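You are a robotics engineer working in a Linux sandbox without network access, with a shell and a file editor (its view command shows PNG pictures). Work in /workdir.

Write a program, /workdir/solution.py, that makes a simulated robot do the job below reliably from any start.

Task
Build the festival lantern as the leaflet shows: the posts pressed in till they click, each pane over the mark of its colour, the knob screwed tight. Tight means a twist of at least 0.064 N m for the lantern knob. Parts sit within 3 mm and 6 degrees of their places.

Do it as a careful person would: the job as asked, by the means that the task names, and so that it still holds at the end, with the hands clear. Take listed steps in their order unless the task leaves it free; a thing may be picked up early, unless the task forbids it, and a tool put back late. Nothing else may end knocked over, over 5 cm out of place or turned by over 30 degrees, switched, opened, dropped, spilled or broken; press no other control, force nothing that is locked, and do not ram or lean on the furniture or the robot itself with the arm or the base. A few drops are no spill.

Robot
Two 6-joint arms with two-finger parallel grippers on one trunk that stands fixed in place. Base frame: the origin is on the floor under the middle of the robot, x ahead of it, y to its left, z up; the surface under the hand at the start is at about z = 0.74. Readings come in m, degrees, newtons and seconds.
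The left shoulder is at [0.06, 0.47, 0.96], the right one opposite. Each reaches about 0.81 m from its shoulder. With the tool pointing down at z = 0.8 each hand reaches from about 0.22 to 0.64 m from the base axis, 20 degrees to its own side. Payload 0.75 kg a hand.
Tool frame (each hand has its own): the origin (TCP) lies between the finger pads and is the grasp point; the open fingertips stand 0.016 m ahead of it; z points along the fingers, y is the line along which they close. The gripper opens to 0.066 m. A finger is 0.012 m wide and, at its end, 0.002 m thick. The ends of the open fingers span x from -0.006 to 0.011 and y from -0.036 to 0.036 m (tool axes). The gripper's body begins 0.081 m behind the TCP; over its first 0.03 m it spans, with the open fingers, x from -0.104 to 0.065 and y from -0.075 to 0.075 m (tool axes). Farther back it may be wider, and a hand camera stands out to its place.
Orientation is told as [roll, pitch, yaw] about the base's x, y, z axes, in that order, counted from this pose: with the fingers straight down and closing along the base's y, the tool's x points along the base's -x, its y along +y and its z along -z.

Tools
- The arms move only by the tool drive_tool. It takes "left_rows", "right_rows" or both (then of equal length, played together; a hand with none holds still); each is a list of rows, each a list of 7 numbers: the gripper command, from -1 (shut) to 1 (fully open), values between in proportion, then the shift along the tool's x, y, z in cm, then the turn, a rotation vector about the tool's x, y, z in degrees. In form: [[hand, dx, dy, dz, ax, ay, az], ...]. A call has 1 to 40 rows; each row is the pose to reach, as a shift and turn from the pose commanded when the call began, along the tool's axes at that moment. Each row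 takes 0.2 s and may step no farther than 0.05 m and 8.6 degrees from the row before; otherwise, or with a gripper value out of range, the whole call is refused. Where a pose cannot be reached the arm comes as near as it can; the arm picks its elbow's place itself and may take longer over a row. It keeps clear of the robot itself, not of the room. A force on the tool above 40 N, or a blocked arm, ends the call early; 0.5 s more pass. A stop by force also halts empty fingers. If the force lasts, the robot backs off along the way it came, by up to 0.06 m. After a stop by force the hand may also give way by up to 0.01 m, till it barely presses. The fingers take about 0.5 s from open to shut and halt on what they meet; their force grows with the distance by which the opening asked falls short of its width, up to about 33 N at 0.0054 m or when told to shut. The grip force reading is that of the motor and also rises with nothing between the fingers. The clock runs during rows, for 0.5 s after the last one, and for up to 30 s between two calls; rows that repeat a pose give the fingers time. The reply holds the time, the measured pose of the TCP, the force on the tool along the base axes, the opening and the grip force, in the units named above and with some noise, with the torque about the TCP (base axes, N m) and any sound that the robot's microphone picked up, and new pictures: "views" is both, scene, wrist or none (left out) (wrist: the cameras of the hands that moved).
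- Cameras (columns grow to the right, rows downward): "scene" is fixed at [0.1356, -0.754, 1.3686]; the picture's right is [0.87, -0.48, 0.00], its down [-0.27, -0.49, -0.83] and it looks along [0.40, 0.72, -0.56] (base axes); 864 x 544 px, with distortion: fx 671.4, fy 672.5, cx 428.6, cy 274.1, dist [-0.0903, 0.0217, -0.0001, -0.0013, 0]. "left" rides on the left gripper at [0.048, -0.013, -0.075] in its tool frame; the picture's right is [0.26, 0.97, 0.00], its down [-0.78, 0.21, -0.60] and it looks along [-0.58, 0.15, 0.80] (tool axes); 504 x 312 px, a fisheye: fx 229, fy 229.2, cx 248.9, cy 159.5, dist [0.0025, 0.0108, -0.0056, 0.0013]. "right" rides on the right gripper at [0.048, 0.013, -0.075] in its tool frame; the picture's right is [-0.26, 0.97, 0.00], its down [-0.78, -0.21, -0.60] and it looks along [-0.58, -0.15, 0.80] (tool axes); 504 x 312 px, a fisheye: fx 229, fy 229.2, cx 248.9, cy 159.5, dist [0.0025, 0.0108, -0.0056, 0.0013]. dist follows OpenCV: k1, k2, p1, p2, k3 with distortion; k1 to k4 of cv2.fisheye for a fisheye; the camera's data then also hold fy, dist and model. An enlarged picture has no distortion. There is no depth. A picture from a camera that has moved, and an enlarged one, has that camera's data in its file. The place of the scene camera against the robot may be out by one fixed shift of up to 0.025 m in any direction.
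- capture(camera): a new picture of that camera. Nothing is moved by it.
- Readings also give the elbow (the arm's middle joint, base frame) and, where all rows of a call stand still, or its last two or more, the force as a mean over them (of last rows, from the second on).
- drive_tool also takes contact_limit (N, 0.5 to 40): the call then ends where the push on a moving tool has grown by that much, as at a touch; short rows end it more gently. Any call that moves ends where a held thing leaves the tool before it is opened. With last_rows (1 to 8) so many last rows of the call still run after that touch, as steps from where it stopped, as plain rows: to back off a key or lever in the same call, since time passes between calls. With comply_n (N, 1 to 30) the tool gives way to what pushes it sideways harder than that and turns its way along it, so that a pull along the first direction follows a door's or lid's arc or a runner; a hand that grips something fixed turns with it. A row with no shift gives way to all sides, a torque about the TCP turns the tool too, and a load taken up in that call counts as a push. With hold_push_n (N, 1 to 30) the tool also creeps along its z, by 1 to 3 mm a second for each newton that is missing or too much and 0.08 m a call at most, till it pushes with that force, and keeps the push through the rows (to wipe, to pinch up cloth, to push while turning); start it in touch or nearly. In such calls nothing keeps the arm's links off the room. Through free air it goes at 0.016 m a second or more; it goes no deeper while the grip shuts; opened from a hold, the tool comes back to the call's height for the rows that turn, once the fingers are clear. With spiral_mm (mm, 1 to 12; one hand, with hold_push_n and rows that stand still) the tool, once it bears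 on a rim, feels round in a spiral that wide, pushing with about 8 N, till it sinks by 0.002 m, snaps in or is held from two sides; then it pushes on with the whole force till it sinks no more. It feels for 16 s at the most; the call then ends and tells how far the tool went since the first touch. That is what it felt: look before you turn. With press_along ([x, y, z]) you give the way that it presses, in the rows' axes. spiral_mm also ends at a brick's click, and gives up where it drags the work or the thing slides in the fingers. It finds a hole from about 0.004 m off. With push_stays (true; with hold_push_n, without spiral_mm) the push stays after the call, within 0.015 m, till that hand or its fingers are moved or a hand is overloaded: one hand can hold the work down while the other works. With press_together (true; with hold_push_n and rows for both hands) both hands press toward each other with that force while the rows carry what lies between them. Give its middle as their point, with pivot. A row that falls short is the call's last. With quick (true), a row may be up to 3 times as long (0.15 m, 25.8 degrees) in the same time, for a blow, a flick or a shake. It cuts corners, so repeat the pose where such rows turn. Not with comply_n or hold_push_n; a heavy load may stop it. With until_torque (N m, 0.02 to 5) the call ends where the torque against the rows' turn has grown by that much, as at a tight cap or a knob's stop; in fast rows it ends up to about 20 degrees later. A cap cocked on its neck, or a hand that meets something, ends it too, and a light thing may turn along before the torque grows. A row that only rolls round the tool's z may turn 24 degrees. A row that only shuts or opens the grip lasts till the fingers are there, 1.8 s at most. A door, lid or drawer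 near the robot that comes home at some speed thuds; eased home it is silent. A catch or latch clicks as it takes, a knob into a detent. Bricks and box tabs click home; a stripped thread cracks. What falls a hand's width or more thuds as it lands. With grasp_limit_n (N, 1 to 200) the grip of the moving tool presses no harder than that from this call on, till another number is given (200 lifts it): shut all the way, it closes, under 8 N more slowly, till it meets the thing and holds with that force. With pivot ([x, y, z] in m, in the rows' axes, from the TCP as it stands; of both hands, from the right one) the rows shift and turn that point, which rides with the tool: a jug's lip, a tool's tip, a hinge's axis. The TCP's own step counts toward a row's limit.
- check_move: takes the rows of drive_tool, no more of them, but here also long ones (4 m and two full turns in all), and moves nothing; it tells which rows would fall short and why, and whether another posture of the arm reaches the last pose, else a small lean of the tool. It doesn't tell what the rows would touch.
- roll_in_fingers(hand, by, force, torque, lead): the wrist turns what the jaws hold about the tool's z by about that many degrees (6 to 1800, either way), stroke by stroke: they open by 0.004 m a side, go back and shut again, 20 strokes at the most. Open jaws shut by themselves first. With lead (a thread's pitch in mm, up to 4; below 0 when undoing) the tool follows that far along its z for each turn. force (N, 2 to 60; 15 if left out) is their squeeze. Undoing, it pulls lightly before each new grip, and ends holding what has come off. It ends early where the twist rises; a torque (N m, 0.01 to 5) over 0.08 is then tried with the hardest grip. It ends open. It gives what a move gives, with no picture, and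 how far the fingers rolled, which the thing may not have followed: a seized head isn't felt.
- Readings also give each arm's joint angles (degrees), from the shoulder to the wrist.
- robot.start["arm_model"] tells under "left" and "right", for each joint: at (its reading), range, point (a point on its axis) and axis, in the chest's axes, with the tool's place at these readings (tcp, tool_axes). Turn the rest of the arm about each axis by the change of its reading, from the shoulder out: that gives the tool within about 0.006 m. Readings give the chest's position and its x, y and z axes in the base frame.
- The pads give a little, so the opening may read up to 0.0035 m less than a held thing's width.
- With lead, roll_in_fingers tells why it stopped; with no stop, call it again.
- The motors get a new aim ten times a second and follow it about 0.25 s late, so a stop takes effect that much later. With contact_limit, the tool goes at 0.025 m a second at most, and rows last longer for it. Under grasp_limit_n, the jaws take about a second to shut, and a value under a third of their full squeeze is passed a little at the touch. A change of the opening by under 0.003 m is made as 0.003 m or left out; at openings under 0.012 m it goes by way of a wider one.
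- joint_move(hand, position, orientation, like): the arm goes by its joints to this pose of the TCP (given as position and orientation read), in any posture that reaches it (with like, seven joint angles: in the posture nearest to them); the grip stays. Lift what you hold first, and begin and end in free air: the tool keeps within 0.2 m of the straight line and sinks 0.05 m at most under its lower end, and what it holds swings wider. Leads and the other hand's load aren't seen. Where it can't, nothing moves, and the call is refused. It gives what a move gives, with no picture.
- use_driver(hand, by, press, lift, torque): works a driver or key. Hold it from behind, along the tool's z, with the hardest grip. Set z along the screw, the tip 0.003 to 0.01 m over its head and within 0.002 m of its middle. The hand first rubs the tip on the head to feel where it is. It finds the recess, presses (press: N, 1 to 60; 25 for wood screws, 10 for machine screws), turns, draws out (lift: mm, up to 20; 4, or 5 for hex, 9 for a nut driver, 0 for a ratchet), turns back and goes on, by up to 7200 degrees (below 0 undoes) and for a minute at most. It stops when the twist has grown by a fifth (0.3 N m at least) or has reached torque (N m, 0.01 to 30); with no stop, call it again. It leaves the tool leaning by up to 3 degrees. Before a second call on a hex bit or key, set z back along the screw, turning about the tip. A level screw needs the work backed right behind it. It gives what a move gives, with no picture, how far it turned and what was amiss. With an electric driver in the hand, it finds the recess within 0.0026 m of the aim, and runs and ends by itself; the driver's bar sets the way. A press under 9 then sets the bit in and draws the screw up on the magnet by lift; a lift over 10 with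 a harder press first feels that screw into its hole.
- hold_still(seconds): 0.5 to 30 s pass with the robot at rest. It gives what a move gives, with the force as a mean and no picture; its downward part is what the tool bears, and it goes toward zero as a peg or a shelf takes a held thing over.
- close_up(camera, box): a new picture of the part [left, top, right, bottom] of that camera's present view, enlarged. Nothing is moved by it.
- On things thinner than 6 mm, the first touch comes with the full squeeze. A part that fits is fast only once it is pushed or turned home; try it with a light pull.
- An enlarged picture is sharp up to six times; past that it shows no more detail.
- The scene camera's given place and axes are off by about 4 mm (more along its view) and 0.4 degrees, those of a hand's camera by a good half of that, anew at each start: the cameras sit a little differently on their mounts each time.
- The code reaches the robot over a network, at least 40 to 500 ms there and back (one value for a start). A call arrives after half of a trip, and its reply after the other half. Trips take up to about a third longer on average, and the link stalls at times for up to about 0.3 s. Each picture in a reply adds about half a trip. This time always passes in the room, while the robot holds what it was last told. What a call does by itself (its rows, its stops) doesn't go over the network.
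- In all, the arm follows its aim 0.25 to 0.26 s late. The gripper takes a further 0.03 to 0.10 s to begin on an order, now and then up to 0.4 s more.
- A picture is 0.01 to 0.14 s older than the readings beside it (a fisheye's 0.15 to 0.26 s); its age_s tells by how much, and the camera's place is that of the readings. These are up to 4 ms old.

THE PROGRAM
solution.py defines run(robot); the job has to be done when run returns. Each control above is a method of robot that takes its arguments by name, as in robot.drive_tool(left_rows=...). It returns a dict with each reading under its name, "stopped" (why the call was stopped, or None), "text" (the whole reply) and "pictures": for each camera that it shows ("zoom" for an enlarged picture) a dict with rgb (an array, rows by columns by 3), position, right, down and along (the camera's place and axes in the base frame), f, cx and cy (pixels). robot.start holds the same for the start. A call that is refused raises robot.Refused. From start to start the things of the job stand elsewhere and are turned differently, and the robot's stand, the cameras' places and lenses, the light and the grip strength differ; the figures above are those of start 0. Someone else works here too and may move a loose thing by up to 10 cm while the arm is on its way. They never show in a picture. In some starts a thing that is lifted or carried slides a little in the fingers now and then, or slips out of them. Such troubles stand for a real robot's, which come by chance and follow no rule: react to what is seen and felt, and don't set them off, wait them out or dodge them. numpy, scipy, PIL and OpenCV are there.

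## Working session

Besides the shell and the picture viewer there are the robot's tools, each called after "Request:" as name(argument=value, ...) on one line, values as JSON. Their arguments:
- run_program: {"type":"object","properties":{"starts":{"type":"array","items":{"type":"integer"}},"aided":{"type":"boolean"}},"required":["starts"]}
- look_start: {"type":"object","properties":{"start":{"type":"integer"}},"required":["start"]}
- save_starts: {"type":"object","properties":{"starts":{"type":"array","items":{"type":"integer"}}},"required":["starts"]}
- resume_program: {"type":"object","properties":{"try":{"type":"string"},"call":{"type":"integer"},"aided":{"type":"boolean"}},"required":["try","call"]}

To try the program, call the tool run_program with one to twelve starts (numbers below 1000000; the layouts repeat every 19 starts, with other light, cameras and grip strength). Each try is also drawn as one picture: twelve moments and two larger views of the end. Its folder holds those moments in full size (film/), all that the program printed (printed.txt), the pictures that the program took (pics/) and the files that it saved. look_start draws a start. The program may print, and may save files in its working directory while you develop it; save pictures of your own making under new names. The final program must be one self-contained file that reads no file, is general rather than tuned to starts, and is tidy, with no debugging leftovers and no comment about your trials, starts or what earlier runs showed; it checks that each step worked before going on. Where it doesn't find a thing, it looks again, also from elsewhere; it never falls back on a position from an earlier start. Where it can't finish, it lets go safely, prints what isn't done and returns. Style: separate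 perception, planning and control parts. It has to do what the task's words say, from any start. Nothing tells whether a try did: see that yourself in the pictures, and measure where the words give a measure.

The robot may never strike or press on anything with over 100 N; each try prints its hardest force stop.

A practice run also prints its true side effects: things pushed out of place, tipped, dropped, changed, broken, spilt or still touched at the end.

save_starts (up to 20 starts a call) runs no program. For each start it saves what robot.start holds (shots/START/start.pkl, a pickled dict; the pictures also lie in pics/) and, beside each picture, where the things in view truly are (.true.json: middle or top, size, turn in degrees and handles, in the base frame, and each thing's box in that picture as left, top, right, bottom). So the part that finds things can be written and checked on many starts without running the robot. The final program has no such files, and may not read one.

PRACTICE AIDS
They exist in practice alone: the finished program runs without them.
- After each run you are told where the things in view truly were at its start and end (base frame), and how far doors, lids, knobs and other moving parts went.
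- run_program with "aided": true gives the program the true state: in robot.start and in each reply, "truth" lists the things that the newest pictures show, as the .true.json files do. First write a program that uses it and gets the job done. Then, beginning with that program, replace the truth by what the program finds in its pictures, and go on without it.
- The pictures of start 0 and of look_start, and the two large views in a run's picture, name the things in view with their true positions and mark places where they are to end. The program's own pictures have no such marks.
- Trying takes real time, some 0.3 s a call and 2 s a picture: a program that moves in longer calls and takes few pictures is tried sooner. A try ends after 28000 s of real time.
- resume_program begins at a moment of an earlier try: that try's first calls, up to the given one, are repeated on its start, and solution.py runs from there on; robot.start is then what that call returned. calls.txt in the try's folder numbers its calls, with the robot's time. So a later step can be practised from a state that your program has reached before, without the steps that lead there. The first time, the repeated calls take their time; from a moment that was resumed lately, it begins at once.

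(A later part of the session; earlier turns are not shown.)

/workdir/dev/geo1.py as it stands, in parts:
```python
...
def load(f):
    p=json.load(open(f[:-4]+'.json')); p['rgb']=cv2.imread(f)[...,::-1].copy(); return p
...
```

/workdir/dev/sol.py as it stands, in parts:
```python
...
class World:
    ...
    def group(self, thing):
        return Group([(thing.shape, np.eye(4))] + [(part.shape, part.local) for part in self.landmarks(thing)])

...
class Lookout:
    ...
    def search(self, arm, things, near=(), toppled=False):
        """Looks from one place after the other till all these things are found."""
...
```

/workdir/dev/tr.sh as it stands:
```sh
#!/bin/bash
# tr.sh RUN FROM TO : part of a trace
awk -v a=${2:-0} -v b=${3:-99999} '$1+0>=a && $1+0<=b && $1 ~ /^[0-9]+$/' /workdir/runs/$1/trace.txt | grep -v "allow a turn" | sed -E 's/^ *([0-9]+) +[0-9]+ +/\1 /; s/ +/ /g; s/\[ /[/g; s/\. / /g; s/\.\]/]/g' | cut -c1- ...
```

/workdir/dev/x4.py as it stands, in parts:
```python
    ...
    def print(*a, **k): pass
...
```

```bash
cd /workdir && sed -n 271,520p dev/src/h_job.py; cat dev/hooks.py; cat dev/build.sh
```

```text
        return np.abs(corners[:, 1]).max() < 4 * MM

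    def sits_right(self, arm, thing, seat, picture=None):
        """Tells whether a part is seen in its seat. If it is, it counts as part of the lantern from now on."""
        before = thing.pose, thing.holder
        thing.put(self.base.pose @ seat, self.base)
        picture = picture or self.look.close_up(arm, thing)
        seen = self.look.measure(arm, thing, loose_spread(thing.kind, (1, 1, 2), 1.5, 1), picture)
        seen = seen and (thing is not self.knob or looks_golden(picture, KNOB, thing.pose))
        miss = gap(self.base.pose @ seat, thing.pose)
        right = seen and norm(miss[:2]) < 3 * MM and abs(miss[2]) < 4 * MM and norm(miss[3:5]) < 4 * DEG
        thing.put(*((self.base.pose @ seat, self.base) if right else before))
        return right

    def check_seated(self, arm, thing, seat):
        if not self.sits_right(arm, thing, seat, self.find_lantern(arm)):
            raise Upset(f"the {thing.kind} does not sit right")

    def put_in(self, arm, thing):
        """Puts a held part in its seat and lets go of it."""
        handling = thing.handling
        for miss in MISSES:
            self.seat = seat = self.line_up(arm, thing, self.seat)
            aside = turn(UP * (bearing(self.base.position - arm.chain.shoulder) - yaw_of(self.base.pose))) @ miss
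            if self.lower(arm, thing, shift(*aside) @ seat):
                break
            arm.rise(handling.depth + handling.watch - self.height(thing, seat), free=False)
        else:
            raise Trouble(f"the {thing.kind} does not go in")
        rise = rise_over(thing, inv(thing.local)) + 0.01
        thing.put(self.base.pose @ seat, self.base)
        self.release(arm, handling.opening, rise)
        self.check_seated(arm, thing, seat)

    def mount(self, side, thing, seat):
        """Takes a part and puts it in its seat, which is given in the base's frame. Goes on where a setback left it."""
        if thing is not self.part:
            self.part, self.seat = thing, seat
        if thing.holder is not self.base:
            shoulder = self.arms[side].chain.shoulder
            farther = norm(self.base.position - shoulder) > norm(self.place + UP * BASE_HEIGHT - shoulder) + 0.015
            self.arrange_lantern(12 * MM if farther else np.inf, 16 * DEG if thing.kind == "pane" else np.inf)
            arm = self.call(side)
            if thing.holder is not arm:
                self.take(arm, thing, self.seat)
            self.put_in(arm, thing)
        self.part = None

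    # ---- the parts

    def set_candle(self):
        self.mount("right", self.candle, shift(z=-RECESS))

    def set_post(self):
        """Puts the next post in the empty socket that is farthest from the left arm."""
        if self.part is None:
            self.last_post, self.clicks = self.world.on(self.rack, "post")[0], self.count_clicks()
        taken = [post.local[:3, 3] for post in self.world.on(self.base, "post") if post is not self.last_post]
        empty = [seat for seat in map(socket_pose, range(6)) if all(norm(seat[:3, 3] - place) > 0.02 for place in taken)]
        shoulder = self.arms["left"].chain.shoulder
        self.mount("left", self.last_post, max(empty, key=lambda seat: norm((self.base.pose @ seat)[:3, 3] - shoulder)))

    def count_clicks(self):
        return sum(arm.clicks for arm in self.arms.values())

    def press_post(self):
        """Presses the last post till it clicks, with the fingertips round its pin and on its shoulder."""
        post, opening = self.last_post, 13 * MM
        seat, clearance = post.local, Clearance(self.world, opening, ignore=[post])
        for _ in range(3):
            if self.count_clicks() > self.clicks:
                return
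            options = [(*choose_touch(arm.chain, clearance, post, PIN_GRIPS), arm.side) for arm in self.arms.values()]
            _, grip, side = min(options, key=lambda option: option[0] + (option[2] != self.side))
            if grip is None:
                raise Trouble("the post is out of reach")
            arm = self.call(side)
            self.grasp(arm, post, grip, opening, rise_over(post, grip))
            if arm.grips(8 * MM):
                self.press_home(arm, post, seat)
            self.release(arm, 30 * MM, rise_over(post, grip) + 0.01)
            self.check_seated(arm, post, seat)
        if self.count_clicks() == self.clicks:
            raise Trouble("the post does not click")

    def press_home(self, arm, post, seat):
        """Presses ever harder till the post clicks. Its peg has play, so the wrist turns back any twist on the way."""
        start = arm.eased_aim()
        for force in PRESS_FORCES:
            twisted = wrap(yaw_of(post.local) - yaw_of(seat))
            if abs(twisted) > 1.2 * DEG:
                start[ROLL] += twisted * arm.roll_sense
            arm.bear_down(FINGERTIP, force, start)
            if self.count_clicks() > self.clicks:
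                break
            if not self.look.measure(arm, post, loose_spread("post", 1.5, 2.5)):
                post.local = seat
        arm.relax()

    def set_pane(self):
        """Fills the three bays that face the left arm; then the lantern is turned half round for the other three."""
        count = sum(pane is not self.part for pane in self.world.on(self.base, "pane"))
        front = self.first_bay + 3 * (count // 3)
        bay = (front + (0, 1, -1)[count % 3]) % 6
        if count == 3 and self.part is None:
            self.front = front
            self.arrange_lantern(12 * MM, 12 * DEG)
        self.mount("left", self.part or next(pane for pane in self.world.on(self.rack, "pane") if pane.colour == MARK_COLOURS[bay]),
                   bay_pose(bay))

    def set_ring(self):
        self.mount("right", self.ring, shift(z=POST_BODY))

    def set_dome(self):
        self.mount("right", self.dome, shift(z=POST_BODY + RING_HEIGHT - SPIGOT))

    def set_knob(self):
        self.mount("right", self.knob, self.dome.local @ shift(z=THREAD_TOP))

    def knob_gap(self, arm):
        """Measures how far the knob still stands over the dome's neck."""
        self.find_lantern(arm)
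        self.knob.local[:2, 3] = self.dome.local[:2, 3]
        picture = arm.close_up(apply(self.knob.pose, KNOB.corners), 25)
        if not self.look.measure(arm, self.knob, spread_of((1, 1, 1.5), (0.3, 0.3, 0.05)), picture):
            raise Upset("the knob is not on the dome")
        return self.knob.local[2, 3] - self.dome.local[2, 3] - NECK_TOP

    def tighten_knob(self):
        """Screws the knob on stroke by stroke. Bearing down keeps the dome from turning with it."""
        arm, handling = self.call("right"), HANDLING["knob"]
        postures = (arm.chain.joints(self.knob.pose @ grip) for grip in handling.grips)
        q = min((q for q in postures if q is not None), key=lambda q: q[ROLL], default=None)
        if q is None:
            raise Trouble("the knob is out of reach")
        grip = inv(self.knob.pose) @ arm.chain.pose(q)
        self.grasp(arm, self.knob, grip, handling.opening, rise_over(self.knob, grip))
        stops, force, least = 0, 9.0, np.inf
        for _ in range(16):
            if not arm.grips(handling.width):
                raise Upset("the fingers missed the knob")
            stops = stops + 1 if arm.screw(force, KNOB_TORQUE, (4 if stops else 15) * DEG) else 0
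            arm.move_fingers(handling.opening)
            arm.roll(-ROLL_END, 22 * DEG)
            space = self.knob_gap(arm)
            if stops > 1 and space < 2.8 * MM:
                return self.release(arm, handling.opening, rise_over(self.knob, grip))
            if not stops and space > least - 0.2 * MM:
                force = min(force + 1.5, 14)
            least = min(least, space)
            middle = (self.knob.pose @ grip)[:3, 3]
            arm.settle(np.zeros(3), middle, 1.2 * MM, 3)
            if abs(arm.pose[2, 3] - middle[2]) > 1.5 * MM:
                arm.sink(np.zeros(3), middle)
            arm.move_fingers(0)
        raise Trouble("the knob does not come tight")

    def clear_hands(self):
        for arm in self.arms.values():
            self.look.park(arm)

    # ---- setbacks

    def take_stock(self):
        """Lifts the hand that was at work, and finds the lantern and the part again."""
        arm, part = self.arms[self.side], self.part
        last = None if part is None else part.pose
        held = part is not None and part.holder in self.arms.values() and part.holder.grips(part.handling.width)
        if part is not None and not held and part.holder is not self.base:
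            part.put(NOWHERE)
        if not self.world.on(arm) and arm.grip < -0.99:
            arm.move_fingers(min(arm.opening + 0.02, FULL_OPENING))
        self.look.withdraw(arm, 0.03)
        if self.place is None:
            return
        self.look.view(arm, self.base.position, 0.3, 0, 10)
        if not self.look.measure(arm, self.base, spread_of((3, 3, 1), (0.3, 0.3, 3))):
            self.look.search(arm, [self.base], [self.base.position])
        if part is not None and not held:
            self.find_part(arm, part, last)

    def find_part(self, arm, part, last):
        """Looks for the part in its seat, and then where it came from."""
        if part.home is not None:
            middle = apply(self.base.pose @ self.seat, part.shape.corners.mean(0))
            votes = [self.sits_right(arm, part, self.seat) for _ in self.look.circle(arm, middle, 0.2)]
            if sum(votes) > len(votes) / 2:
                return
            part.put(NOWHERE)
        if part.kind in LOOSE_KINDS:
            self.look.search(arm, [self.tray], [self.tray.position])
            self.look.search(arm, [part], [last[:3, 3]], toppled=part.kind in RESTING_TILTS)
        else:
            self.look.find_in_rack(self.call("left"), self.rack, part)

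    def work(self):
        """Takes the steps in their order. After a setback it takes stock and tries the step again."""
        setbacks = 0
        while self.steps:
            try:
                if setbacks:
                    self.take_stock()
                getattr(self, self.steps[0][1])()
            except Upset:
                setbacks += 1
                if setbacks > MOST_SETBACKS:
                    raise
            else:
                self.steps.pop(0)
                setbacks = 0

    def set_down(self, arm, thing):
        """Lowers a held part to where it came from or, failing that, onto what is under it."""
        target = thing.home @ inv(thing.local)
        try:
            self.look.withdraw(arm)
            self.look.go(arm, arm.chain.joints(shift(z=thing.handling.lift) @ target))
        except Upset:
            clearance = self.look.clearance(arm)
            target = next(pose for pose in (shift(z=-drop * MM) @ arm.pose for drop in itertools.count(0, 2))
                          if clearance(pose) < 2 * MM)
        height = max(arm.pose[2, 3] - target[2, 3], 0)
        for left in np.linspace(height, 0, int(height / (8 * MM)) + 2)[1:]:
            arm.slide(shift(z=left) @ target, 3 * MM, free=False)
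            if arm.pose[2, 3] - target[2, 3] > left + 3 * MM:
                return

    def give_up(self):
        """Sets down what is held, opens the hands and takes them out of the way."""
        for arm in sorted(self.arms.values(), key=lambda arm: arm.side != self.side):
            for thing in self.world.on(arm):
                with contextlib.suppress(Trouble, self.robot.Refused):
                    self.set_down(arm, thing)
                thing.put(thing.pose)
            with contextlib.suppress(Trouble, self.robot.Refused):
                arm.move_fingers(min(arm.opening + 0.02, FULL_OPENING))
                self.look.withdraw(arm, 0.03)
                self.look.park(arm)


def run(robot):
    job = Job(robot)
    try:
        job.work()
    except Exception as trouble:
        print(f"Stopped at {job.steps[0][0]}: {trouble}.")
        print("Not done:", ", ".join(name for name, _ in job.steps))
        job.give_up()
    else:
        print("The lantern is built and its knob is tight.")


# ---------------------------------------------------------------- development hooks
import pickle, time, traceback, sys, types, io, base64, zlib
np.set_printoptions(suppress=True, precision=1, linewidth=200)
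LOG = []; PICS = []; MOVES = []; NOTES = []; FITS = []; CKPT = {}; TRACE = []; DEPTH = [0]; CALL0 = [0]; EVENTS = []
def ncall(): return CALL0[0] + len(LOG) - 1
def tr(*a):
    TRACE.append('%4d %5.0f ' % (ncall(), ROBOT.t) + ' ' * DEPTH[0] + ' '.join(str(x) for x in a))
def mmdeg(g): return np.r_[g[:3] * 1e3, g[3:] / DEG]
def _strip(r):
    r = dict(r); r['pictures'] = {c: {k: v for k, v in p.items() if k != 'rgb'} for c, p in r.get('pictures', {}).items()}; return r
class Rec:
    def __init__(s, robot):
        s.r = robot; s.start = robot.start; s.Refused = robot.Refused; s.real = {}; s.t = robot.start.get('t', 0); s.truth = robot.start.get('truth')
        LOG.append(('start', {}, _strip(robot.start)))
    def __getattr__(s, name):
        f = getattr(s.r, name)
        def g(**k):
            t0 = time.time()
            try: r = f(**k)
            except s.Refused as e:
                tr('REFUSED', name, e); raise
            s.real[name] = s.real.get(name, 0) + time.time() - t0
            LOG.append((name, k, _strip(r))); s.t = r.get('t', s.t); s.truth = r.get('truth', s.truth)
            odd = {a: b for a, b in r.items() if not a.startswith(('left_', 'right_', 'chest', 'text', 'truth', 'pictures', 'arm_model', 'mean force')) and a != 't' and 'allow a turn' not in a and b is not None and name not in ('capture', 'close_up')}
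            if odd: tr('!', name, str(odd.get('stopped') or '')[:200], str({a: b for a, b in odd.items() if 'stopped' not in a})[:200])
            return r
        return g
_as_picture = Arm.as_picture
def _as_picture2(self, data):
    p = _as_picture(self, data); p.index = len(PICS); p.call = ncall(); p.tool = self.pose
    PICS.append(dict(side=self.side, pose=p.pose, tool=p.tool, q=p.q, opening=self.opening, call=ncall(), f=data['f'], cx=data['cx'], cy=data['cy'], position=np.array(data['position'])))
    return p
Arm.as_picture = _as_picture2
_creep = Arm.creep
def _creep2(self, path, *a, **k):
    q0 = self.q.copy(); lag = self.lag.copy(); aim0 = self.aim.copy(); r = _creep(self, path, *a, **k)
    MOVES.append(dict(side=self.side, q0=q0, aim0=aim0, path=np.array(path), q=self.q.copy(), aim=self.aim.copy(), lag=lag, stopped=r, call=ncall(), k=k, a=a))
    tr('creep', len(path), 'miss', mmdeg(gap(self.chain.pose(path[-1]), self.pose)), 'F', np.array(self.reply[self.side + '_force']), 'op %.1f' % (self.opening * 1e3))
    return r
Arm.creep = _creep2
_fit_pose, _fit_slid, INNER = fit_pose, fit_slid, [0]
def fit_slid(picture, shape, expected, covariance, others, slides):
    INNER[0] = 1; f = _fit_slid(picture, shape, expected, covariance, others, slides); INNER[0] = 0
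    return _note_fit(f, [picture], shape, expected, covariance, others)
def fit_pose(pictures, shape, expected, covariance, others=(), keep=3):
    f = _fit_pose(pictures, shape, expected, covariance, others, keep)
    return f if INNER[0] else _note_fit(f, pictures, shape, expected, covariance, others)
def _note_fit(f, pictures, shape, expected, covariance, others):
    names = {id(v): k for k, v in SHAPES.items()}
    members = [(names.get(id(s)), T) for s, T in getattr(shape, 'members', [(shape, np.eye(4))])]
    FITS.append(dict(index=[p.index for p in pictures], call=pictures[0].call, members=members, expected=expected, cov=covariance, others=[(names.get(id(s)), T) for s, T in others], pose=f.pose, share=f.share, count=f.count))
    tr('fit#%d' % (len(FITS) - 1), members[0][0], 'pic', pictures[0].call, 'share %.2f n %.0f' % (f.share, f.count), mmdeg(gap(expected, f.pose)), 'at', f.pose[:3, 3] * 1e3)
    return f
def _show(x):
    if isinstance(x, Thing): return x.kind
    if isinstance(x, Arm): return x.side
    if isinstance(x, (str, bool, np.bool_)): return str(x)
    if isinstance(x, float): return '%.4f' % x
    return ''
def _wrap(cls, name, after=None):
    f = getattr(cls, name, None)
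    if f is None: return
    def g(self, *a, **k):
        if after is None: tr('>', name, *[s for s in map(_show, a) if s])
        DEPTH[0] += 1; n = len(LOG)
        try: r = f(self, *a, **k)
        except Trouble as e:
            if not getattr(e, 'told', 0): e.told = 1; tr('RAISE', type(e).__name__, e); EVENTS.append('%d:%s' % (ncall(), e))
            raise
        finally: DEPTH[0] -= 1
        if after: tr(name, after(self, r, len(LOG) - n, *a))
        elif _show(r): tr('<', name, _show(r))
        return r
    setattr(cls, name, g)
for _n in [n for n, v in vars(Job).items() if callable(v) and not n.startswith('_') and n not in ('height', 'emptiest', 'work', 'find_lantern', 'measure_held', 'release', 'call', 'count_clicks', 'turn_to_face', 'arrange_lantern')]: _wrap(Job, _n)
for _n in ('search', 'calibrate', 'read_colours', 'park', 'recognise'): _wrap(Lookout, _n)
_wrap(Arm, 'settle', lambda s, r, n, *a: 'miss %.2f calls %d wl %.2f q %s' % (r * 1e3, n, s.wrist_lag / DEG, (s.q / DEG).round()))
_wrap(Arm, 'sink', lambda s, r, n, tip, goal: '%s F %s' % ((apply(s.pose, tip) - goal) * 1e3, np.array(s.reply[s.side + '_force'])))
_wrap(Arm, 'press', lambda s, r, n, *a: 'clicks %s calls %d' % (s.clicks, n))
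_wrap(Arm, 'bear_down', lambda s, r, n, *a: '%.0f at %s F %s op %.1f' % (a[1], s.pose[:3, 3] * 1e3, np.array(s.reply[s.side + '_force']), s.opening * 1e3))
_wrap(Arm, 'move_fingers', lambda s, r, n, *a: 'op %.1f f %.0f' % (s.opening * 1e3, s.reply[s.side + '_grasp_force']))
_wrap(Arm, 'screw', lambda s, r, n, *a: '%s force %.1f q %.0f z %.1f' % (r, a[0], s.q[5] / DEG, s.pose[2, 3] * 1e3))
_wrap(Job, 'height', lambda s, r, n, *a: '%.1f' % (r * 1e3))
_wrap(Lookout, 'go', lambda s, r, n, arm, q: '%s %s' % (arm.pose[:3, 3] * 1e3, (q / DEG).round()))
class _P(pickle.Pickler):
    def persistent_id(self, o):
        if isinstance(o, Rec): return 'robot'
        if isinstance(o, Shape): return 'shape ' + next(k for k, v in SHAPES.items() if v is o)
        if isinstance(o, Picture): return 'none'
        if isinstance(o, type) and o.__module__ == Job.__module__: return 'class ' + o.__name__
class _U(pickle.Unpickler):
    def persistent_load(self, s):
        w = s.split(); return ROBOT if s == 'robot' else None if s == 'none' else SHAPES[w[1]] if w[0] == 'shape' else globals()[w[1]]
def checkpoint(job, name):
    for a in job.arms.values(): a.reply = _strip(a.reply)
    b = io.BytesIO(); _P(b).dump(job); CKPT[ncall()] = b.getvalue(); tr('CKPT', name)
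class _Steps(list):
    def pop(self, i):
        r = list.pop(self, i); JOB.steps = list(self); checkpoint(JOB, r[0]); JOB.steps = self; return r
_init = Job.__init__
def _init2(self, robot):
    globals()['JOB'] = self
    if 'RESUME' in globals() and robot.start['t'] > 1:
        one = min(RESUME, key=lambda r: abs(r[2] - robot.start['t']))
        CALL0[0] = one[0]; old = _U(io.BytesIO(zlib.decompress(base64.b64decode(one[1])))).load(); self.__dict__.update(old.__dict__)
        self.look.table_pictures = []
    else: _init(self, robot)
    if 'prepare' in globals(): prepare(self)
    self.steps = _Steps(self.steps)
Job.__init__ = _init2
_work = Job.work
def _work2(self):
    try: _work(self)
    except Exception: tr(traceback.format_exc()); raise
Job.work = _work2
_run = run
def run(robot):
    robot = Rec(robot); t0 = time.time(); globals()['ROBOT'] = robot
    try:
        (globals().get('experiment') or _run)(robot)
    except Exception:
        print(traceback.format_exc()[-130:]); tr(traceback.format_exc())
    finally:
        if 'JOB' in globals(): NOTES.append(('cal', {s: (a.chain.offsets, a.chain.mount) for s, a in JOB.arms.items()})); print('left to do', len(JOB.steps), EVENTS[:8])
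        pickle.dump(dict(log=LOG, pics=PICS, moves=MOVES, notes=NOTES, fits=FITS, ckpt=CKPT), open('log.pkl', 'wb')); open('trace.txt', 'w').write('\n'.join(TRACE) + '\n')
        print('real %.0f s' % (time.time() - t0), 'pics', len(PICS), 'cpu %.0f' % time.process_time())
#!/bin/bash
# build.sh [extra files] -> dev build ; build.sh final -> clean build.  Always writes dev/sol.py (importable, no hooks)
cd /workdir/dev
cat src/*.py > sol.py
if [ "$1" = final ]; then cp sol.py ../solution.py; else cat sol.py hooks.py "$@" > ../solution.py; fi
python3 -c "import ast;ast.parse(open('/workdir/solution.py').read())" && wc -l ../solution.py
```

```bash
cd /workdir && ls runs/034_start175 runs/034_start165; tail -8 runs/034_start175/calls.txt | cut -c1-200; cat runs/034_start175/printed.txt | tail; for s in 169 170 173 174 176; do grep -n "CKPT looking" runs/034_start$s/trace.txt; tail -2 runs/034_start$s/printed.txt; done; cat runs/034_start165/* 2>/dev/null | head -5 | cut -c1-300
```

```text
runs/034_start165:
pics
printed.txt
solution.py

runs/034_start175:
calls.txt
film
film.png
pics
printed.txt
solution.py
49 103.9 s drive_tool
50 104.2 s capture
51 105.6 s close_up
52 106.5 s close_up
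53 107.5 s close_up
54 108.5 s close_up
55 109.3 s close_up
56 112.0 s drive_tool
81:  51    87 CKPT looking over the table
left to do 0 []
real 2477 s pics 159 cpu 130
96:  56   134 CKPT looking over the table
left to do 0 ['73:the candle is not where it was']
real 2664 s pics 167 cpu 131
90:  54    92 CKPT looking over the table
left to do 0 []
real 2366 s pics 160 cpu 129
83:  51    84 CKPT looking over the table
left to do 0 []
real 2327 s pics 156 cpu 129
96:  59   115 CKPT looking over the table
left to do 0 ['97:stopped in row 7 (right hand): the held thing left the tool; the commanded pose is now the measured one']
real 2642 s pics 184 cpu 142
"""Builds the festival lantern: candle, six posts, six panes, crown ring, dome and knob.

The file has five parts: geometry, the shapes of the things, perception, planning and
control; the job itself follows at the end. Units are metres, radians and newtons.
"""
```

```bash
cd /workdir && grep -n "CKPT" runs/034_start166/trace.txt | tail -4; W=170 dev/tr.sh 034_start166 290 345
```

```text
415: 242   516 CKPT pressing a post in
463: 267   566 CKPT a post
485: 279   586 CKPT pressing a post in
533: 303   633 CKPT a post
290 fit#104 base pic 290 share 0.97 n 133 [0.1 0.3 0.1 -0 -0 -0 ] at [318.5 -17 761.9]
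291 fit#105 post pic 291 share 0.92 n 180 [0 -0 -0 0 -0 0.1] at [322.7 40.4 799.2]
292 creep 3 miss [0.2 0.3 -0 -0.2 -0.2 0.1] F [0.3 -0.6 2 ] op 16.4
293 creep 3 miss [0.5 -0.1 -1.2 -0.2 -0.2 0.1] F [0.7 -0.7 1.8] op 16.4
293 > lower left post
293 > enter left post
295 settle miss 0.32 calls 2 wl -0.36 q [57 35 75 2 74 -5]
296 sink [-0.8 0.9 0 ] F [-1.3 1.9 1.3]
296 height 8.0
296 < enter True
297 creep 5 miss [-0.3 0.2 1.4 -0 -0.1 -0 ] F [-0.3 0.8 4.6] op 16.4
297 > is_down left post 0.0080
297 height 0.4
297 height 0.4
297 < is_down True
298 bear_down 10 at [322.1 42.2 855.1] F [0.4 -0.4 7.2] op 16.4
299 press clicks 2 calls 2
299 > is_down left post 0.0030
299 height 0.3
299 height 0.3
299 < is_down True
299 < lower True
301 move_fingers op 37.4 f 0
302 creep 8 miss [0.5 -0.1 4.4 -0.3 -0.2 -0 ] F [-0.3 0.3 -1.6] op 37.4
302 > check_seated left post
303 fit#106 base pic 303 share 0.97 n 186 [-0.1 0.2 -0.1 -0 0 -0 ] at [318.4 -16.8 761.8]
303 > sits_right left post
303 fit#107 post pic 303 share 0.91 n 170 [-0.4 0.4 -0 0.1 0 -0.1] at [320.8 45.5 761.6]
303 < sits_right True
303 CKPT a post
303 > press_post
303 > grasp left post 0.0130 0.0255
303 > approach left post 0.0130 0.0255
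304 go [322.7 41.5 909.8] [57 32 72 3 79 -5]
305 fit#108 post pic 305 share 0.93 n 179 [-0.4 0.2 -0.3 0.1 -0 0.2] at [320.7 45.4 761.3]
306 creep 2 miss [-0.6 0.5 -0.8 0.4 0.1 0 ] F [0.9 -1.5 1.8] op 12.5
307 creep 2 miss [0.5 1.3 -0.8 -0.1 0.1 -0.2] F [0.8 0.8 0.8] op 12.5
307 > close_in left
308 settle miss 0.55 calls 1 wl -0.39 q [57 33 74 3 75 -5]
309 sink [0.7 -0.4 2.2] F [-2.4 3.7 5.3]
310 move_fingers op 6.5 f 33
310 > press_home left post
311 bear_down 13 at [323.2 42.6 884.9] F [1.4 -1.9 12.8] op 6.5
312 fit#109 post pic 312 share 0.95 n 148 [-0.9 -0 -0.9 -0.2 0.6 1 ] at [319.8 45.3 760.4]
313 bear_down 18 at [322.4 42.3 884.3] F [0.6 -1.8 17.1] op 6.5
314 fit#110 post pic 314 share 0.95 n 146 [1.2 0.5 -0.1 0.2 -0.6 0 ] at [321 45.8 760.3]
315 bear_down 23 at [322.3 42.6 884.3] F [1.2 -3.7 19 ] op 6.5
316 fit#111 post pic 316 share 0.94 n 143 [0.2 -0.2 0.1 -0.1 -0.1 -0 ] at [321.2 45.6 760.4]
317 bear_down 27 at [322.3 42.7 884.3] F [1.6 -2.7 26.6] op 6.5
318 fit#112 post pic 318 share 0.94 n 145 [0 0.1 0.1 0.1 0 -0 ] at [321.2 45.7 760.5]
319 bear_down 31 at [322.3 42.8 884.3] F [3.8 -6.1 33.9] op 6.5
320 fit#113 post pic 320 share 0.94 n 145 [-0.1 0.1 -0 0 0 0.1] at [321.1 45.8 760.4]
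323 move_fingers op 30.4 f 0
324 creep 5 miss [0.3 0.2 1.6 -0.2 -0.1 0.2] F [0.2 0.1 -2.3] op 30.4
324 > check_seated left post
325 fit#114 base pic 325 share 0.97 n 178 [-0.6 0.7 -0.1 -0 -0 0.2] at [317.8 -16.1 761.8]
325 > sits_right left post
325 fit#115 post pic 325 share 0.86 n 166 [-0.2 0.2 -1.3 0.1 0 0.8] at [320.1 46 760.2]
325 < sits_right True
325 > grasp left post 0.0130 0.0255
325 > approach left post 0.0130 0.0255
326 go [323.2 41.2 917.8] [57 32 73 3 79 -5]
327 fit#116 post pic 327 share 0.94 n 182 [0 0.2 -0.9 0.1 -0.1 1 ] at [320.4 46 760.6]
328 creep 4 miss [1.2 -0.4 0.5 -0.1 -0.3 -0.3] F [0.6 -0.2 2 ] op 13.5
329 creep 2 miss [0.9 0 0 0.3 -0 0.2] F [1.2 -0.1 1.8] op 13.5
329 > close_in left
330 settle miss 0.37 calls 1 wl -0.43 q [57 33 74 2 76 -3]
331 sink [-0.8 -0 2.2] F [-0.6 1.7 4 ]
332 move_fingers op 6.5 f 33
332 > press_home left post
333 bear_down 13 at [321.3 43.4 884.2] F [0.8 -1.5 12.7] op 6.5
334 fit#117 post pic 334 share 0.96 n 143 [-0.5 0.5 -0.3 0.2 0.1 0.4] at [319.8 46.5 760.2]
335 bear_down 18 at [321 43.8 884.1] F [1.3 -1.9 17.9] op 6.5
336 fit#118 post pic 336 share 0.93 n 139 [0.1 -0.2 0.1 -0.2 -0.1 -0.1] at [319.9 46.3 760.3]
337 bear_down 23 at [321.1 43.8 884.2] F [1.2 -1.8 20.8] op 6.5
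338 fit#119 post pic 338 share 0.94 n 141 [0.2 0.4 -0 0 0 -0.1] at [320.1 46.7 760.3]
339 bear_down 27 at [321 44 884.2] F [3.6 -6.7 26.8] op 6.5
340 fit#120 post pic 340 share 0.91 n 136 [0.2 0.3 -0.1 0 -0 0.2] at [320.3 46.9 760.2]
341 bear_down 31 at [321.1 44.3 884.2] F [1.7 -3.2 27.6] op 6.8
342 fit#121 post pic 342 share 0.91 n 152 [-0.2 0.2 -0.1 -0.1 -0.1 0.1] at [320.1 47.1 760.1]
345 move_fingers op 29.6 f 0
```

```bash
cd /workdir && grep -n "heard\|snap\|click" runs/034_start166/trace.txt | cut -c1-200; cd dev; python3 - <<'E'
import pickle
L=pickle.load(open('../runs/034_start166/log.pkl','rb'))['log']
for i in range(296,316):
    n,k,r=L[i]; print(i,n,r.get('t'),r.get('heard'),[x for x in r if not x.startswith(('left_','right_','chest'))], repr(r['text'][-120:]) if n!='drive_tool' else '')
E
```

```text
149:  92   223     press clicks 0 calls 2
172: 106   246     press clicks 0 calls 2
222: 130   296     press clicks 0 calls 2
254: 147   331    ! drive_tool  {'heard': 'snap'}
300: 175   389     press clicks 0 calls 2
330: 190   422    ! drive_tool  {'heard': 'snap'}
376: 221   482     press clicks 0 calls 2
406: 237   509    ! drive_tool  {'heard': 'snap'}
450: 263   560     press clicks 1 calls 2
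476: 274   579    ! drive_tool  {'heard': 'snap'}
520: 299   627     press clicks 2 calls 2
619: 369   740  RAISE Trouble the post does not click
631:    raise Trouble("the post does not click")
632:<run_path>.Trouble: the post does not click
296 drive_tool 621.3 None ['stopped', 'text', 't', "left joints allow a turn about the tool's z of", 'pictures'] 
297 drive_tool 623.5 None ['stopped', 'text', 't', "left joints allow a turn about the tool's z of", 'pictures'] 
298 drive_tool 625.6 None ['stopped', 'text', 't', "left joints allow a turn about the tool's z of", 'pictures'] 
299 drive_tool 627.0 None ['stopped', 'text', 't', "left joints allow a turn about the tool's z of", 'pictures'] 
300 drive_tool 628.4 None ['stopped', 'text', 't', "left joints allow a turn about the tool's z of", 'pictures'] 
301 drive_tool 630.0 None ['stopped', 'text', 't', "left joints allow a turn about the tool's z of", 'pictures'] 
302 drive_tool 632.9 None ['stopped', 'text', 't', "left joints allow a turn about the tool's z of", 'pictures'] 
303 close_up None None ['stopped', 'text', '2.37 times; it has an f, cx and cy of its own', 'pictures'] '2.37 times; it has an f, cx and cy of its own'
304 drive_tool 635.2 None ['stopped', 'text', 't', "left joints allow a turn about the tool's z of", 'pictures'] 
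305 close_up None None ['stopped', 'text', '5.53 times; it has an f, cx and cy of its own', 'pictures'] '5.53 times; it has an f, cx and cy of its own'
306 drive_tool 637.8 None ['stopped', 'text', 't', "left joints allow a turn about the tool's z of", 'pictures'] 
307 drive_tool 639.4 None ['stopped', 'text', 't', "left joints allow a turn about the tool's z of", 'pictures'] 
308 drive_tool 641.0 None ['stopped', 'text', 't', "left joints allow a turn about the tool's z of", 'pictures'] 
309 drive_tool 643.5 None ['stopped', 'text', 't', "left joints allow a turn about the tool's z of", 'pictures'] 
310 drive_tool 645.2 None ['stopped', 'text', 't', "left joints allow a turn about the tool's z of", 'pictures'] 
311 drive_tool 647.2 None ['stopped', 'text', 't', "left joints allow a turn about the tool's z of", 'pictures'] 
312 close_up None None ['stopped', 'text', '4.66 times; it has an f, cx and cy of its own', 'pictures'] '4.66 times; it has an f, cx and cy of its own'
313 drive_tool 650.1 None ['stopped', 'text', 't', "left joints allow a turn about the tool's z of", 'pictures'] 
314 close_up None None ['stopped', 'text', '4.60 times; it has an f, cx and cy of its own', 'pictures'] '4.60 times; it has an f, cx and cy of its own'
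315 drive_tool 653.5 None ['stopped', 'text', 't', "left joints allow a turn about the tool's z of", 'pictures'] 
```

```bash
cd /workdir && grep -n "> press_home" -A9 runs/034_start166/trace.txt | grep "bear_down\|fit#\|press_home\|! " | cut -c1-170 | head -40
```

```text
249: 142   323  > press_home right post
250- 143   325   bear_down 13 at [373.2 -47.7 884. ] F [ 0.1 -0.5 13.7] op 6.8
251- 144   325   fit#68 post pic 144 share 0.92 n 146 [-0.1 -0.5 -0.4 -0.  -0.4 -1.6] at [371.3 -51.6 761.6]
252- 145   328   bear_down 18 at [372.7 -48.4 883.9] F [ 2.   1.9 18.1] op 6.8
253- 146   328   fit#69 post pic 146 share 0.92 n 145 [-0.1 -0.1  0.3  0.3 -0.3 -0.3] at [371.2 -51.7 761.8]
254- 147   331    ! drive_tool  {'heard': 'snap'}
255- 147   331   bear_down 23 at [373.2 -48.5 882.9] F [ 4.   4.4 20.5] op 6.8
327: 187   417  > press_home right post
328- 188   419   bear_down 13 at [318.1 -78.1 883.6] F [-0.7  0.  10.9] op 6.8
329- 189   419   fit#79 post pic 189 share 0.92 n 141 [ 0.  -0.4 -0.3  1.1 -0.2  1.9] at [315.8 -79.7 761.7]
330- 190   422    ! drive_tool  {'heard': 'snap'}
331- 190   422   bear_down 18 at [318.  -77.2 882.7] F [ 1.9  3.2 13.4] op 6.8
335- 195   429   fit#80 base pic 195 share 0.94 n 182 [ 0.5  0.7  0.2  0.  -0.  -0. ] at [319.5 -17.4 762.2]
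401: 232   501  > press_home left post
402- 233   503   bear_down 13 at [375.6   7.  885. ] F [-1.5  2.3 14.1] op 6.5
403- 234   503   fit#89 post pic 234 share 0.96 n 145 [ 0.   0.5 -0.3 -0.4 -0.2 -0.3] at [374.2  10.2 761.1]
404- 235   506   bear_down 18 at [375.6   7.1 885. ] F [ 3.6 -2.3 19.7] op 6.5
405- 236   506   fit#90 post pic 236 share 0.96 n 146 [ 0.   0.3 -0.   0.2  0.  -0. ] at [374.2  10.5 761.1]
406- 237   509    ! drive_tool  {'heard': 'snap'}
407- 237   509   bear_down 23 at [375.4   7.2 884.1] F [ 2.7 -3.1 23.3] op 6.5
475: 273   577  > press_home left post
476- 274   579    ! drive_tool  {'heard': 'snap'}
477- 274   579   bear_down 13 at [264.7 -48.9 884.6] F [-0.6  0.5 12.1] op 6.5
481- 279   586   fit#100 base pic 279 share 0.96 n 217 [ 0.2  0.1  0.1  0.   0.  -0. ] at [318.4 -17.2 761.8]
483- 279   586    fit#101 post pic 279 share 0.88 n 167 [-0.1  0.1 -0.9 -0.  -0.  -0.2] at [263.3 -45.7 761.2]
545: 310   645  > press_home left post
546- 311   647   bear_down 13 at [323.2  42.6 884.9] F [ 1.4 -1.9 12.8] op 6.5
547- 312   647   fit#109 post pic 312 share 0.95 n 148 [-0.9 -0.  -0.9 -0.2  0.6  1. ] at [319.8  45.3 760.4]
548- 313   650   bear_down 18 at [322.4  42.3 884.3] F [ 0.6 -1.8 17.1] op 6.5
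549- 314   650   fit#110 post pic 314 share 0.95 n 146 [ 1.2  0.5 -0.1  0.2 -0.6  0. ] at [321.   45.8 760.3]
550- 315   654   bear_down 23 at [322.3  42.6 884.3] F [ 1.2 -3.7 19. ] op 6.5
551- 316   654   fit#111 post pic 316 share 0.94 n 143 [ 0.2 -0.2  0.1 -0.1 -0.1 -0. ] at [321.2  45.6 760.4]
552- 317   656   bear_down 27 at [322.3  42.7 884.3] F [ 1.6 -2.7 26.6] op 6.5
553- 318   656   fit#112 post pic 318 share 0.94 n 145 [ 0.   0.1  0.1  0.1  0.  -0. ] at [321.2  45.7 760.5]
554- 319   659   bear_down 31 at [322.3  42.8 884.3] F [ 3.8 -6.1 33.9] op 6.5
573: 332   680  > press_home left post
574- 333   682   bear_down 13 at [321.3  43.4 884.2] F [ 0.8 -1.5 12.7] op 6.5
575- 334   682   fit#117 post pic 334 share 0.96 n 143 [-0.5  0.5 -0.3  0.2  0.1  0.4] at [319.8  46.5 760.2]
576- 335   685   bear_down 18 at [321.   43.8 884.1] F [ 1.3 -1.9 17.9] op 6.5
577- 336   685   fit#118 post pic 336 share 0.93 n 139 [ 0.1 -0.2  0.1 -0.2 -0.1 -0.1] at [319.9  46.3 760.3]
```

```bash
cd /workdir && cat > dev/m40.py <<'E'
import re,glob,numpy as np,sys
B=[];A=[]
for f in sorted(glob.glob('runs/0[23]*/trace.txt')):
    if f<'runs/027': continue
    L=open(f).read().split('\n')
    last=None;base=None
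    for i,l in enumerate(L):
        if '> sits_right' in l and 'post' in l and i+1<len(L):
            m=re.search(r'share ([\d.]+) n \d+ \[(.*?)\]',L[i+1])
            if m: last=float(m.group(2).split()[2])
        if 'CKPT a post' in l: b=last;last=None
        if 'CKPT pressing' in l and last is not None and b is not None: B.append(b);A.append(last)
B=np.array(B);A=np.array(A)
print(len(B))
for n,x in (('before',B),('after',A),('diff',A-B)): print(n,np.percentile(x,[0,1,5,25,50,75,95,99,100]).round(2))
E
python3 dev/m40.py; grep -n "CKPT\|RAISE" runs/034_start172/trace.txt | tail -8
```

```text
161
before [-1.7  -0.7  -0.4  -0.1   0.1   0.3   0.8   1.04  1.2 ]
after [-1.5  -1.5  -1.4  -1.2  -1.   -0.7   0.1   0.24  0.7 ]
diff [-1.9  -1.84 -1.5  -1.2  -1.   -0.8  -0.2   0.38  1.  ]
474: 284   557 CKPT a post
496: 296   575 CKPT pressing a post in
544: 322   624 CKPT a post
568: 337   647 CKPT pressing a post in
614: 361   698 CKPT a pane
660: 385   750 CKPT a pane
704: 411   805     RAISE Upset the lantern is not where it was
861: 507  1006    RAISE Trouble the pane does not go in
```

```bash
cd /workdir && W=160 dev/tr.sh 034_start172 386 445
```

```text
386 go [393 376.1 886.9] [18 8 117 -3 53 -67]
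387 fit#121 pane pic 387 share 0.95 n 52 [2.2 -0.8 0.4 0.2 0 0.2] at [391.9 377.2 743.8]
388 creep 4 miss [0.3 -0.3 1.3 -0.2 -0.3 0.3] F [0.6 -0.5 0.9] op 24.1
389 creep 3 miss [-0 -0.8 -1.5 -0 0.1 0.2] F [-0.3 1.1 1.3] op 24.1
389 > close_in left
391 settle miss 0.45 calls 2 wl -0.35 q [18 11 118 -3 49 -66]
392 sink [0.2 0.8 -0.3] F [-1.8 0.5 0.6]
392 > pick_up left pane 0.0300
393 move_fingers op 2.0 f 31
394 creep 7 miss [2.9 -2 5.1 -0.3 -0.6 -0.2] F [0.2 -0.7 -2.3] op 2.0
394 > put_in left pane
394 > line_up left pane
395 fit#122 pane pic 395 share 0.92 n 40 [-1 -4.5 -1 -1.8 -0.1 0.5] at [395.3 370.3 777.7]
396 go [344.3 36.5 991.7] [58 37 48 -1 95 23]
397 fit#123 base pic 397 share 0.72 n 946 [-0.8 0.2 0.1 -0.1 -0 -0 ] at [312.8 -9.9 760.4]
398 fit#124 pane pic 398 share 0.82 n 36 [-0.7 0.6 -2.2 0.3 -1.1 -0.8] at [341.8 36.7 884.1]
399 creep 1 miss [-1 1.1 0.2 0.1 -0.2 0 ] F [-2.4 4.1 -2.4] op 2.0
400 creep 3 miss [2.2 1.2 3.2 -0.6 -0.1 0.3] F [-1.7 2.7 10.2] op 2.0
400 > lower left pane
400 > enter left pane
403 settle miss 0.71 calls 3 wl -0.27 q [57 37 49 0 94 22]
404 sink [7.7 -1.8 12.9] F [4.4 -1.5 18.6]
404 < enter True
405 creep 14 miss [7.6 3.2 4 -0.4 -1.1 0.4] F [2.9 -0.4 17.2] op 2.0
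405 height 94.9
406 creep 24 miss [20.3 -10.1 36.2 -5.1 -3.6 1.5] F [10.5 -10.8 29.6] op 2.6
406 > is_down left pane 0.0120
406 height 39.7
407 fit#125 pane pic 407 share 0.73 n 16 [2.5 -2.9 1.2 -1.8 -1.1 -0.4] at [372.4 12.2 800.5]
407 fit#126 pane pic 407 share 0.81 n 16 [7.4 2.9 0.2 1.1 -3.8 0.9] at [377.4 18 799.4]
407 height 39.1
407 < is_down False
407 < lower False
407 height 39.1
408 creep 11 miss [-10.9 -7.4 -6.5 0.7 0.4 -1.5] F [-3.9 4.9 -1.4] op 2.0
408 > line_up left pane
409 fit#127 pane pic 409 share 0.86 n 37 [-3.3 4.7 2 1.9 1.3 1.6] at [362.5 16.1 881.7]
410 go [347.7 33.3 984.3] [56 37 48 4 94 20]
411 fit#128 base pic 411 share 0.28 n 343 [1.9 -0.6 -0.3 -0.1 0.1 1.5] at [314.8 -10.5 760.1]
411 RAISE Upset the lantern is not where it was
411 > take_stock
412 creep 4 miss [0.2 0.2 -5.4 0.6 0.5 -0.3] F [-4 6 -1.8] op 2.0
413 go [254.6 97.9 991.3] [64 6 96 -3 66 0]
414 fit#129 base pic 414 share 0.37 n 273 [4.5 -0.5 0.5 -0.1 -0.1 6.6] at [317.3 -10.4 760.8]
414 > search left
415 go [264.3 79.1 1041.2] [64 17 72 -3 89 0]
416 > recognise left base
416 < recognise False
417 go [337.6 275.8 1037.5] [37 -4 98 -3 83 0]
418 > recognise left base
418 fit#130 base pic 418 share 0.55 n 986 [-1.5 -1.2 -1.5 0.1 0.1 -1.9] at [313.5 13.8 760.5]
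418 fit#131 base pic 418 share 0.15 n 311 [-0.1 -0.2 -0.5 0 0 -0.1] at [497.9 476.8 761.5]
419 fit#132 base pic 419 share 0.75 n 1293 [0.9 0.2 -0.1 -0.2 -0.1 -0 ] at [314.4 14 760.4]
419 < recognise True
419 > set_pane
419 > mount left pane
419 > put_in left pane
419 > line_up left pane
420 fit#133 pane pic 420 share 0.79 n 32 [-0.3 -0 -0.2 -0.1 0.1 0.3] at [343 281.7 933.9]
421 go [333.3 65.2 995.2] [55 27 65 4 85 33]
422 fit#134 base pic 422 share 0.72 n 891 [0.3 0.2 0 0.1 0 -0.1] at [314.7 14.2 760.4]
423 fit#135 pane pic 423 share 0.85 n 35 [0.8 -0.3 -0.2 -0.1 -0.6 -0.2] at [329.9 64.1 890.9]
424 creep 2 miss [-1.2 -0.6 -9.5 0.8 0.5 -0.2] F [-0.1 0.1 0.3] op 2.0
425 creep 2 miss [0 1.1 -0.3 0.3 0.2 -0.2] F [2.6 -3.6 -1.1] op 2.0
425 > lower left pane
425 > enter left pane
431 settle miss 0.46 calls 6 wl -0.45 q [55 28 66 4 84 33]
432 sink [-1.3 0.9 -5.4] F [-2.4 3.5 0 ]
432 < enter True
433 creep 4 miss [1.7 -1 -4.1 0.2 -0.1 0 ] F [-0.1 0.8 0.6] op 2.0
433 height 86.9
434 creep 21 miss [5.3 -4.6 22.4 -2.1 -1.1 0.4] F [-2.2 5.8 29.5] op 2.0
434 > is_down left pane 0.0120
434 height 25.4
435 fit#136 pane pic 435 share 0.78 n 25 [1 1.4 0.9 0.4 -0.2 -0.3] at [339.9 58.1 786.5]
435 height 26.1
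435 < is_down False
435 < lower False
435 height 26.1
436 creep 13 miss [-2.7 -1.7 4.2 0 -0.1 -0.5] F [-0.5 -0.6 -1 ] op 2.0
436 > line_up left pane
437 fit#137 pane pic 437 share 0.85 n 38 [-4.1 3.5 1 1.2 2.1 -1.8] at [333.3 60.1 891.3]
438 go [336.6 63.5 982.5] [55 26 68 4 82 35]
439 fit#138 base pic 439 share 0.73 n 942 [0.3 -0.3 -0.1 0 -0 0 ] at [315.1 13.9 760.4]
440 fit#139 pane pic 440 share 0.83 n 37 [0.1 -0 -0 -0 -0.1 -0.4] at [331.4 65.8 880.4]
441 creep 1 miss [0.2 0.8 0.4 -0.2 -0.3 -0.1] F [2.4 -3.7 0.7] op 2.0
442 creep 3 miss [-1.5 -0.7 -4.8 0.3 0.3 -0.1] F [-0.1 -1.3 1.2] op 2.0
442 > lower left pane
442 > enter left pane
```

```bash
cd /workdir/dev && cat fits.py | head -40; python3 fits.py 034_start172 122 124 127 133 137 139
```

```text
# fits.py RUN n1 n2 ... : overlays of fits -> tmp/a.png
from lib import *
r=Run(sys.argv[1]); ims=[]
for n in sys.argv[2:]:
    raw=n.endswith('r'); f=r.fits[int(n.rstrip('r'))]; p=r.pic(index=f['index'][0]); p.name+=' #%s %.2f'%(n,f['share'])
    ims.append(draw(p,[] if raw else [(Group([(SHAPES[k],T) for k,T in f['members']]),f['pose'])],1.2 if len(sys.argv)<6 else .9 if len(sys.argv)<11 else .72,[(SHAPES[k],T) for k,T in f['others'] if k],1.15))
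save(ims,cols=min(len(ims),4 if len(ims)<9 else 5))
```

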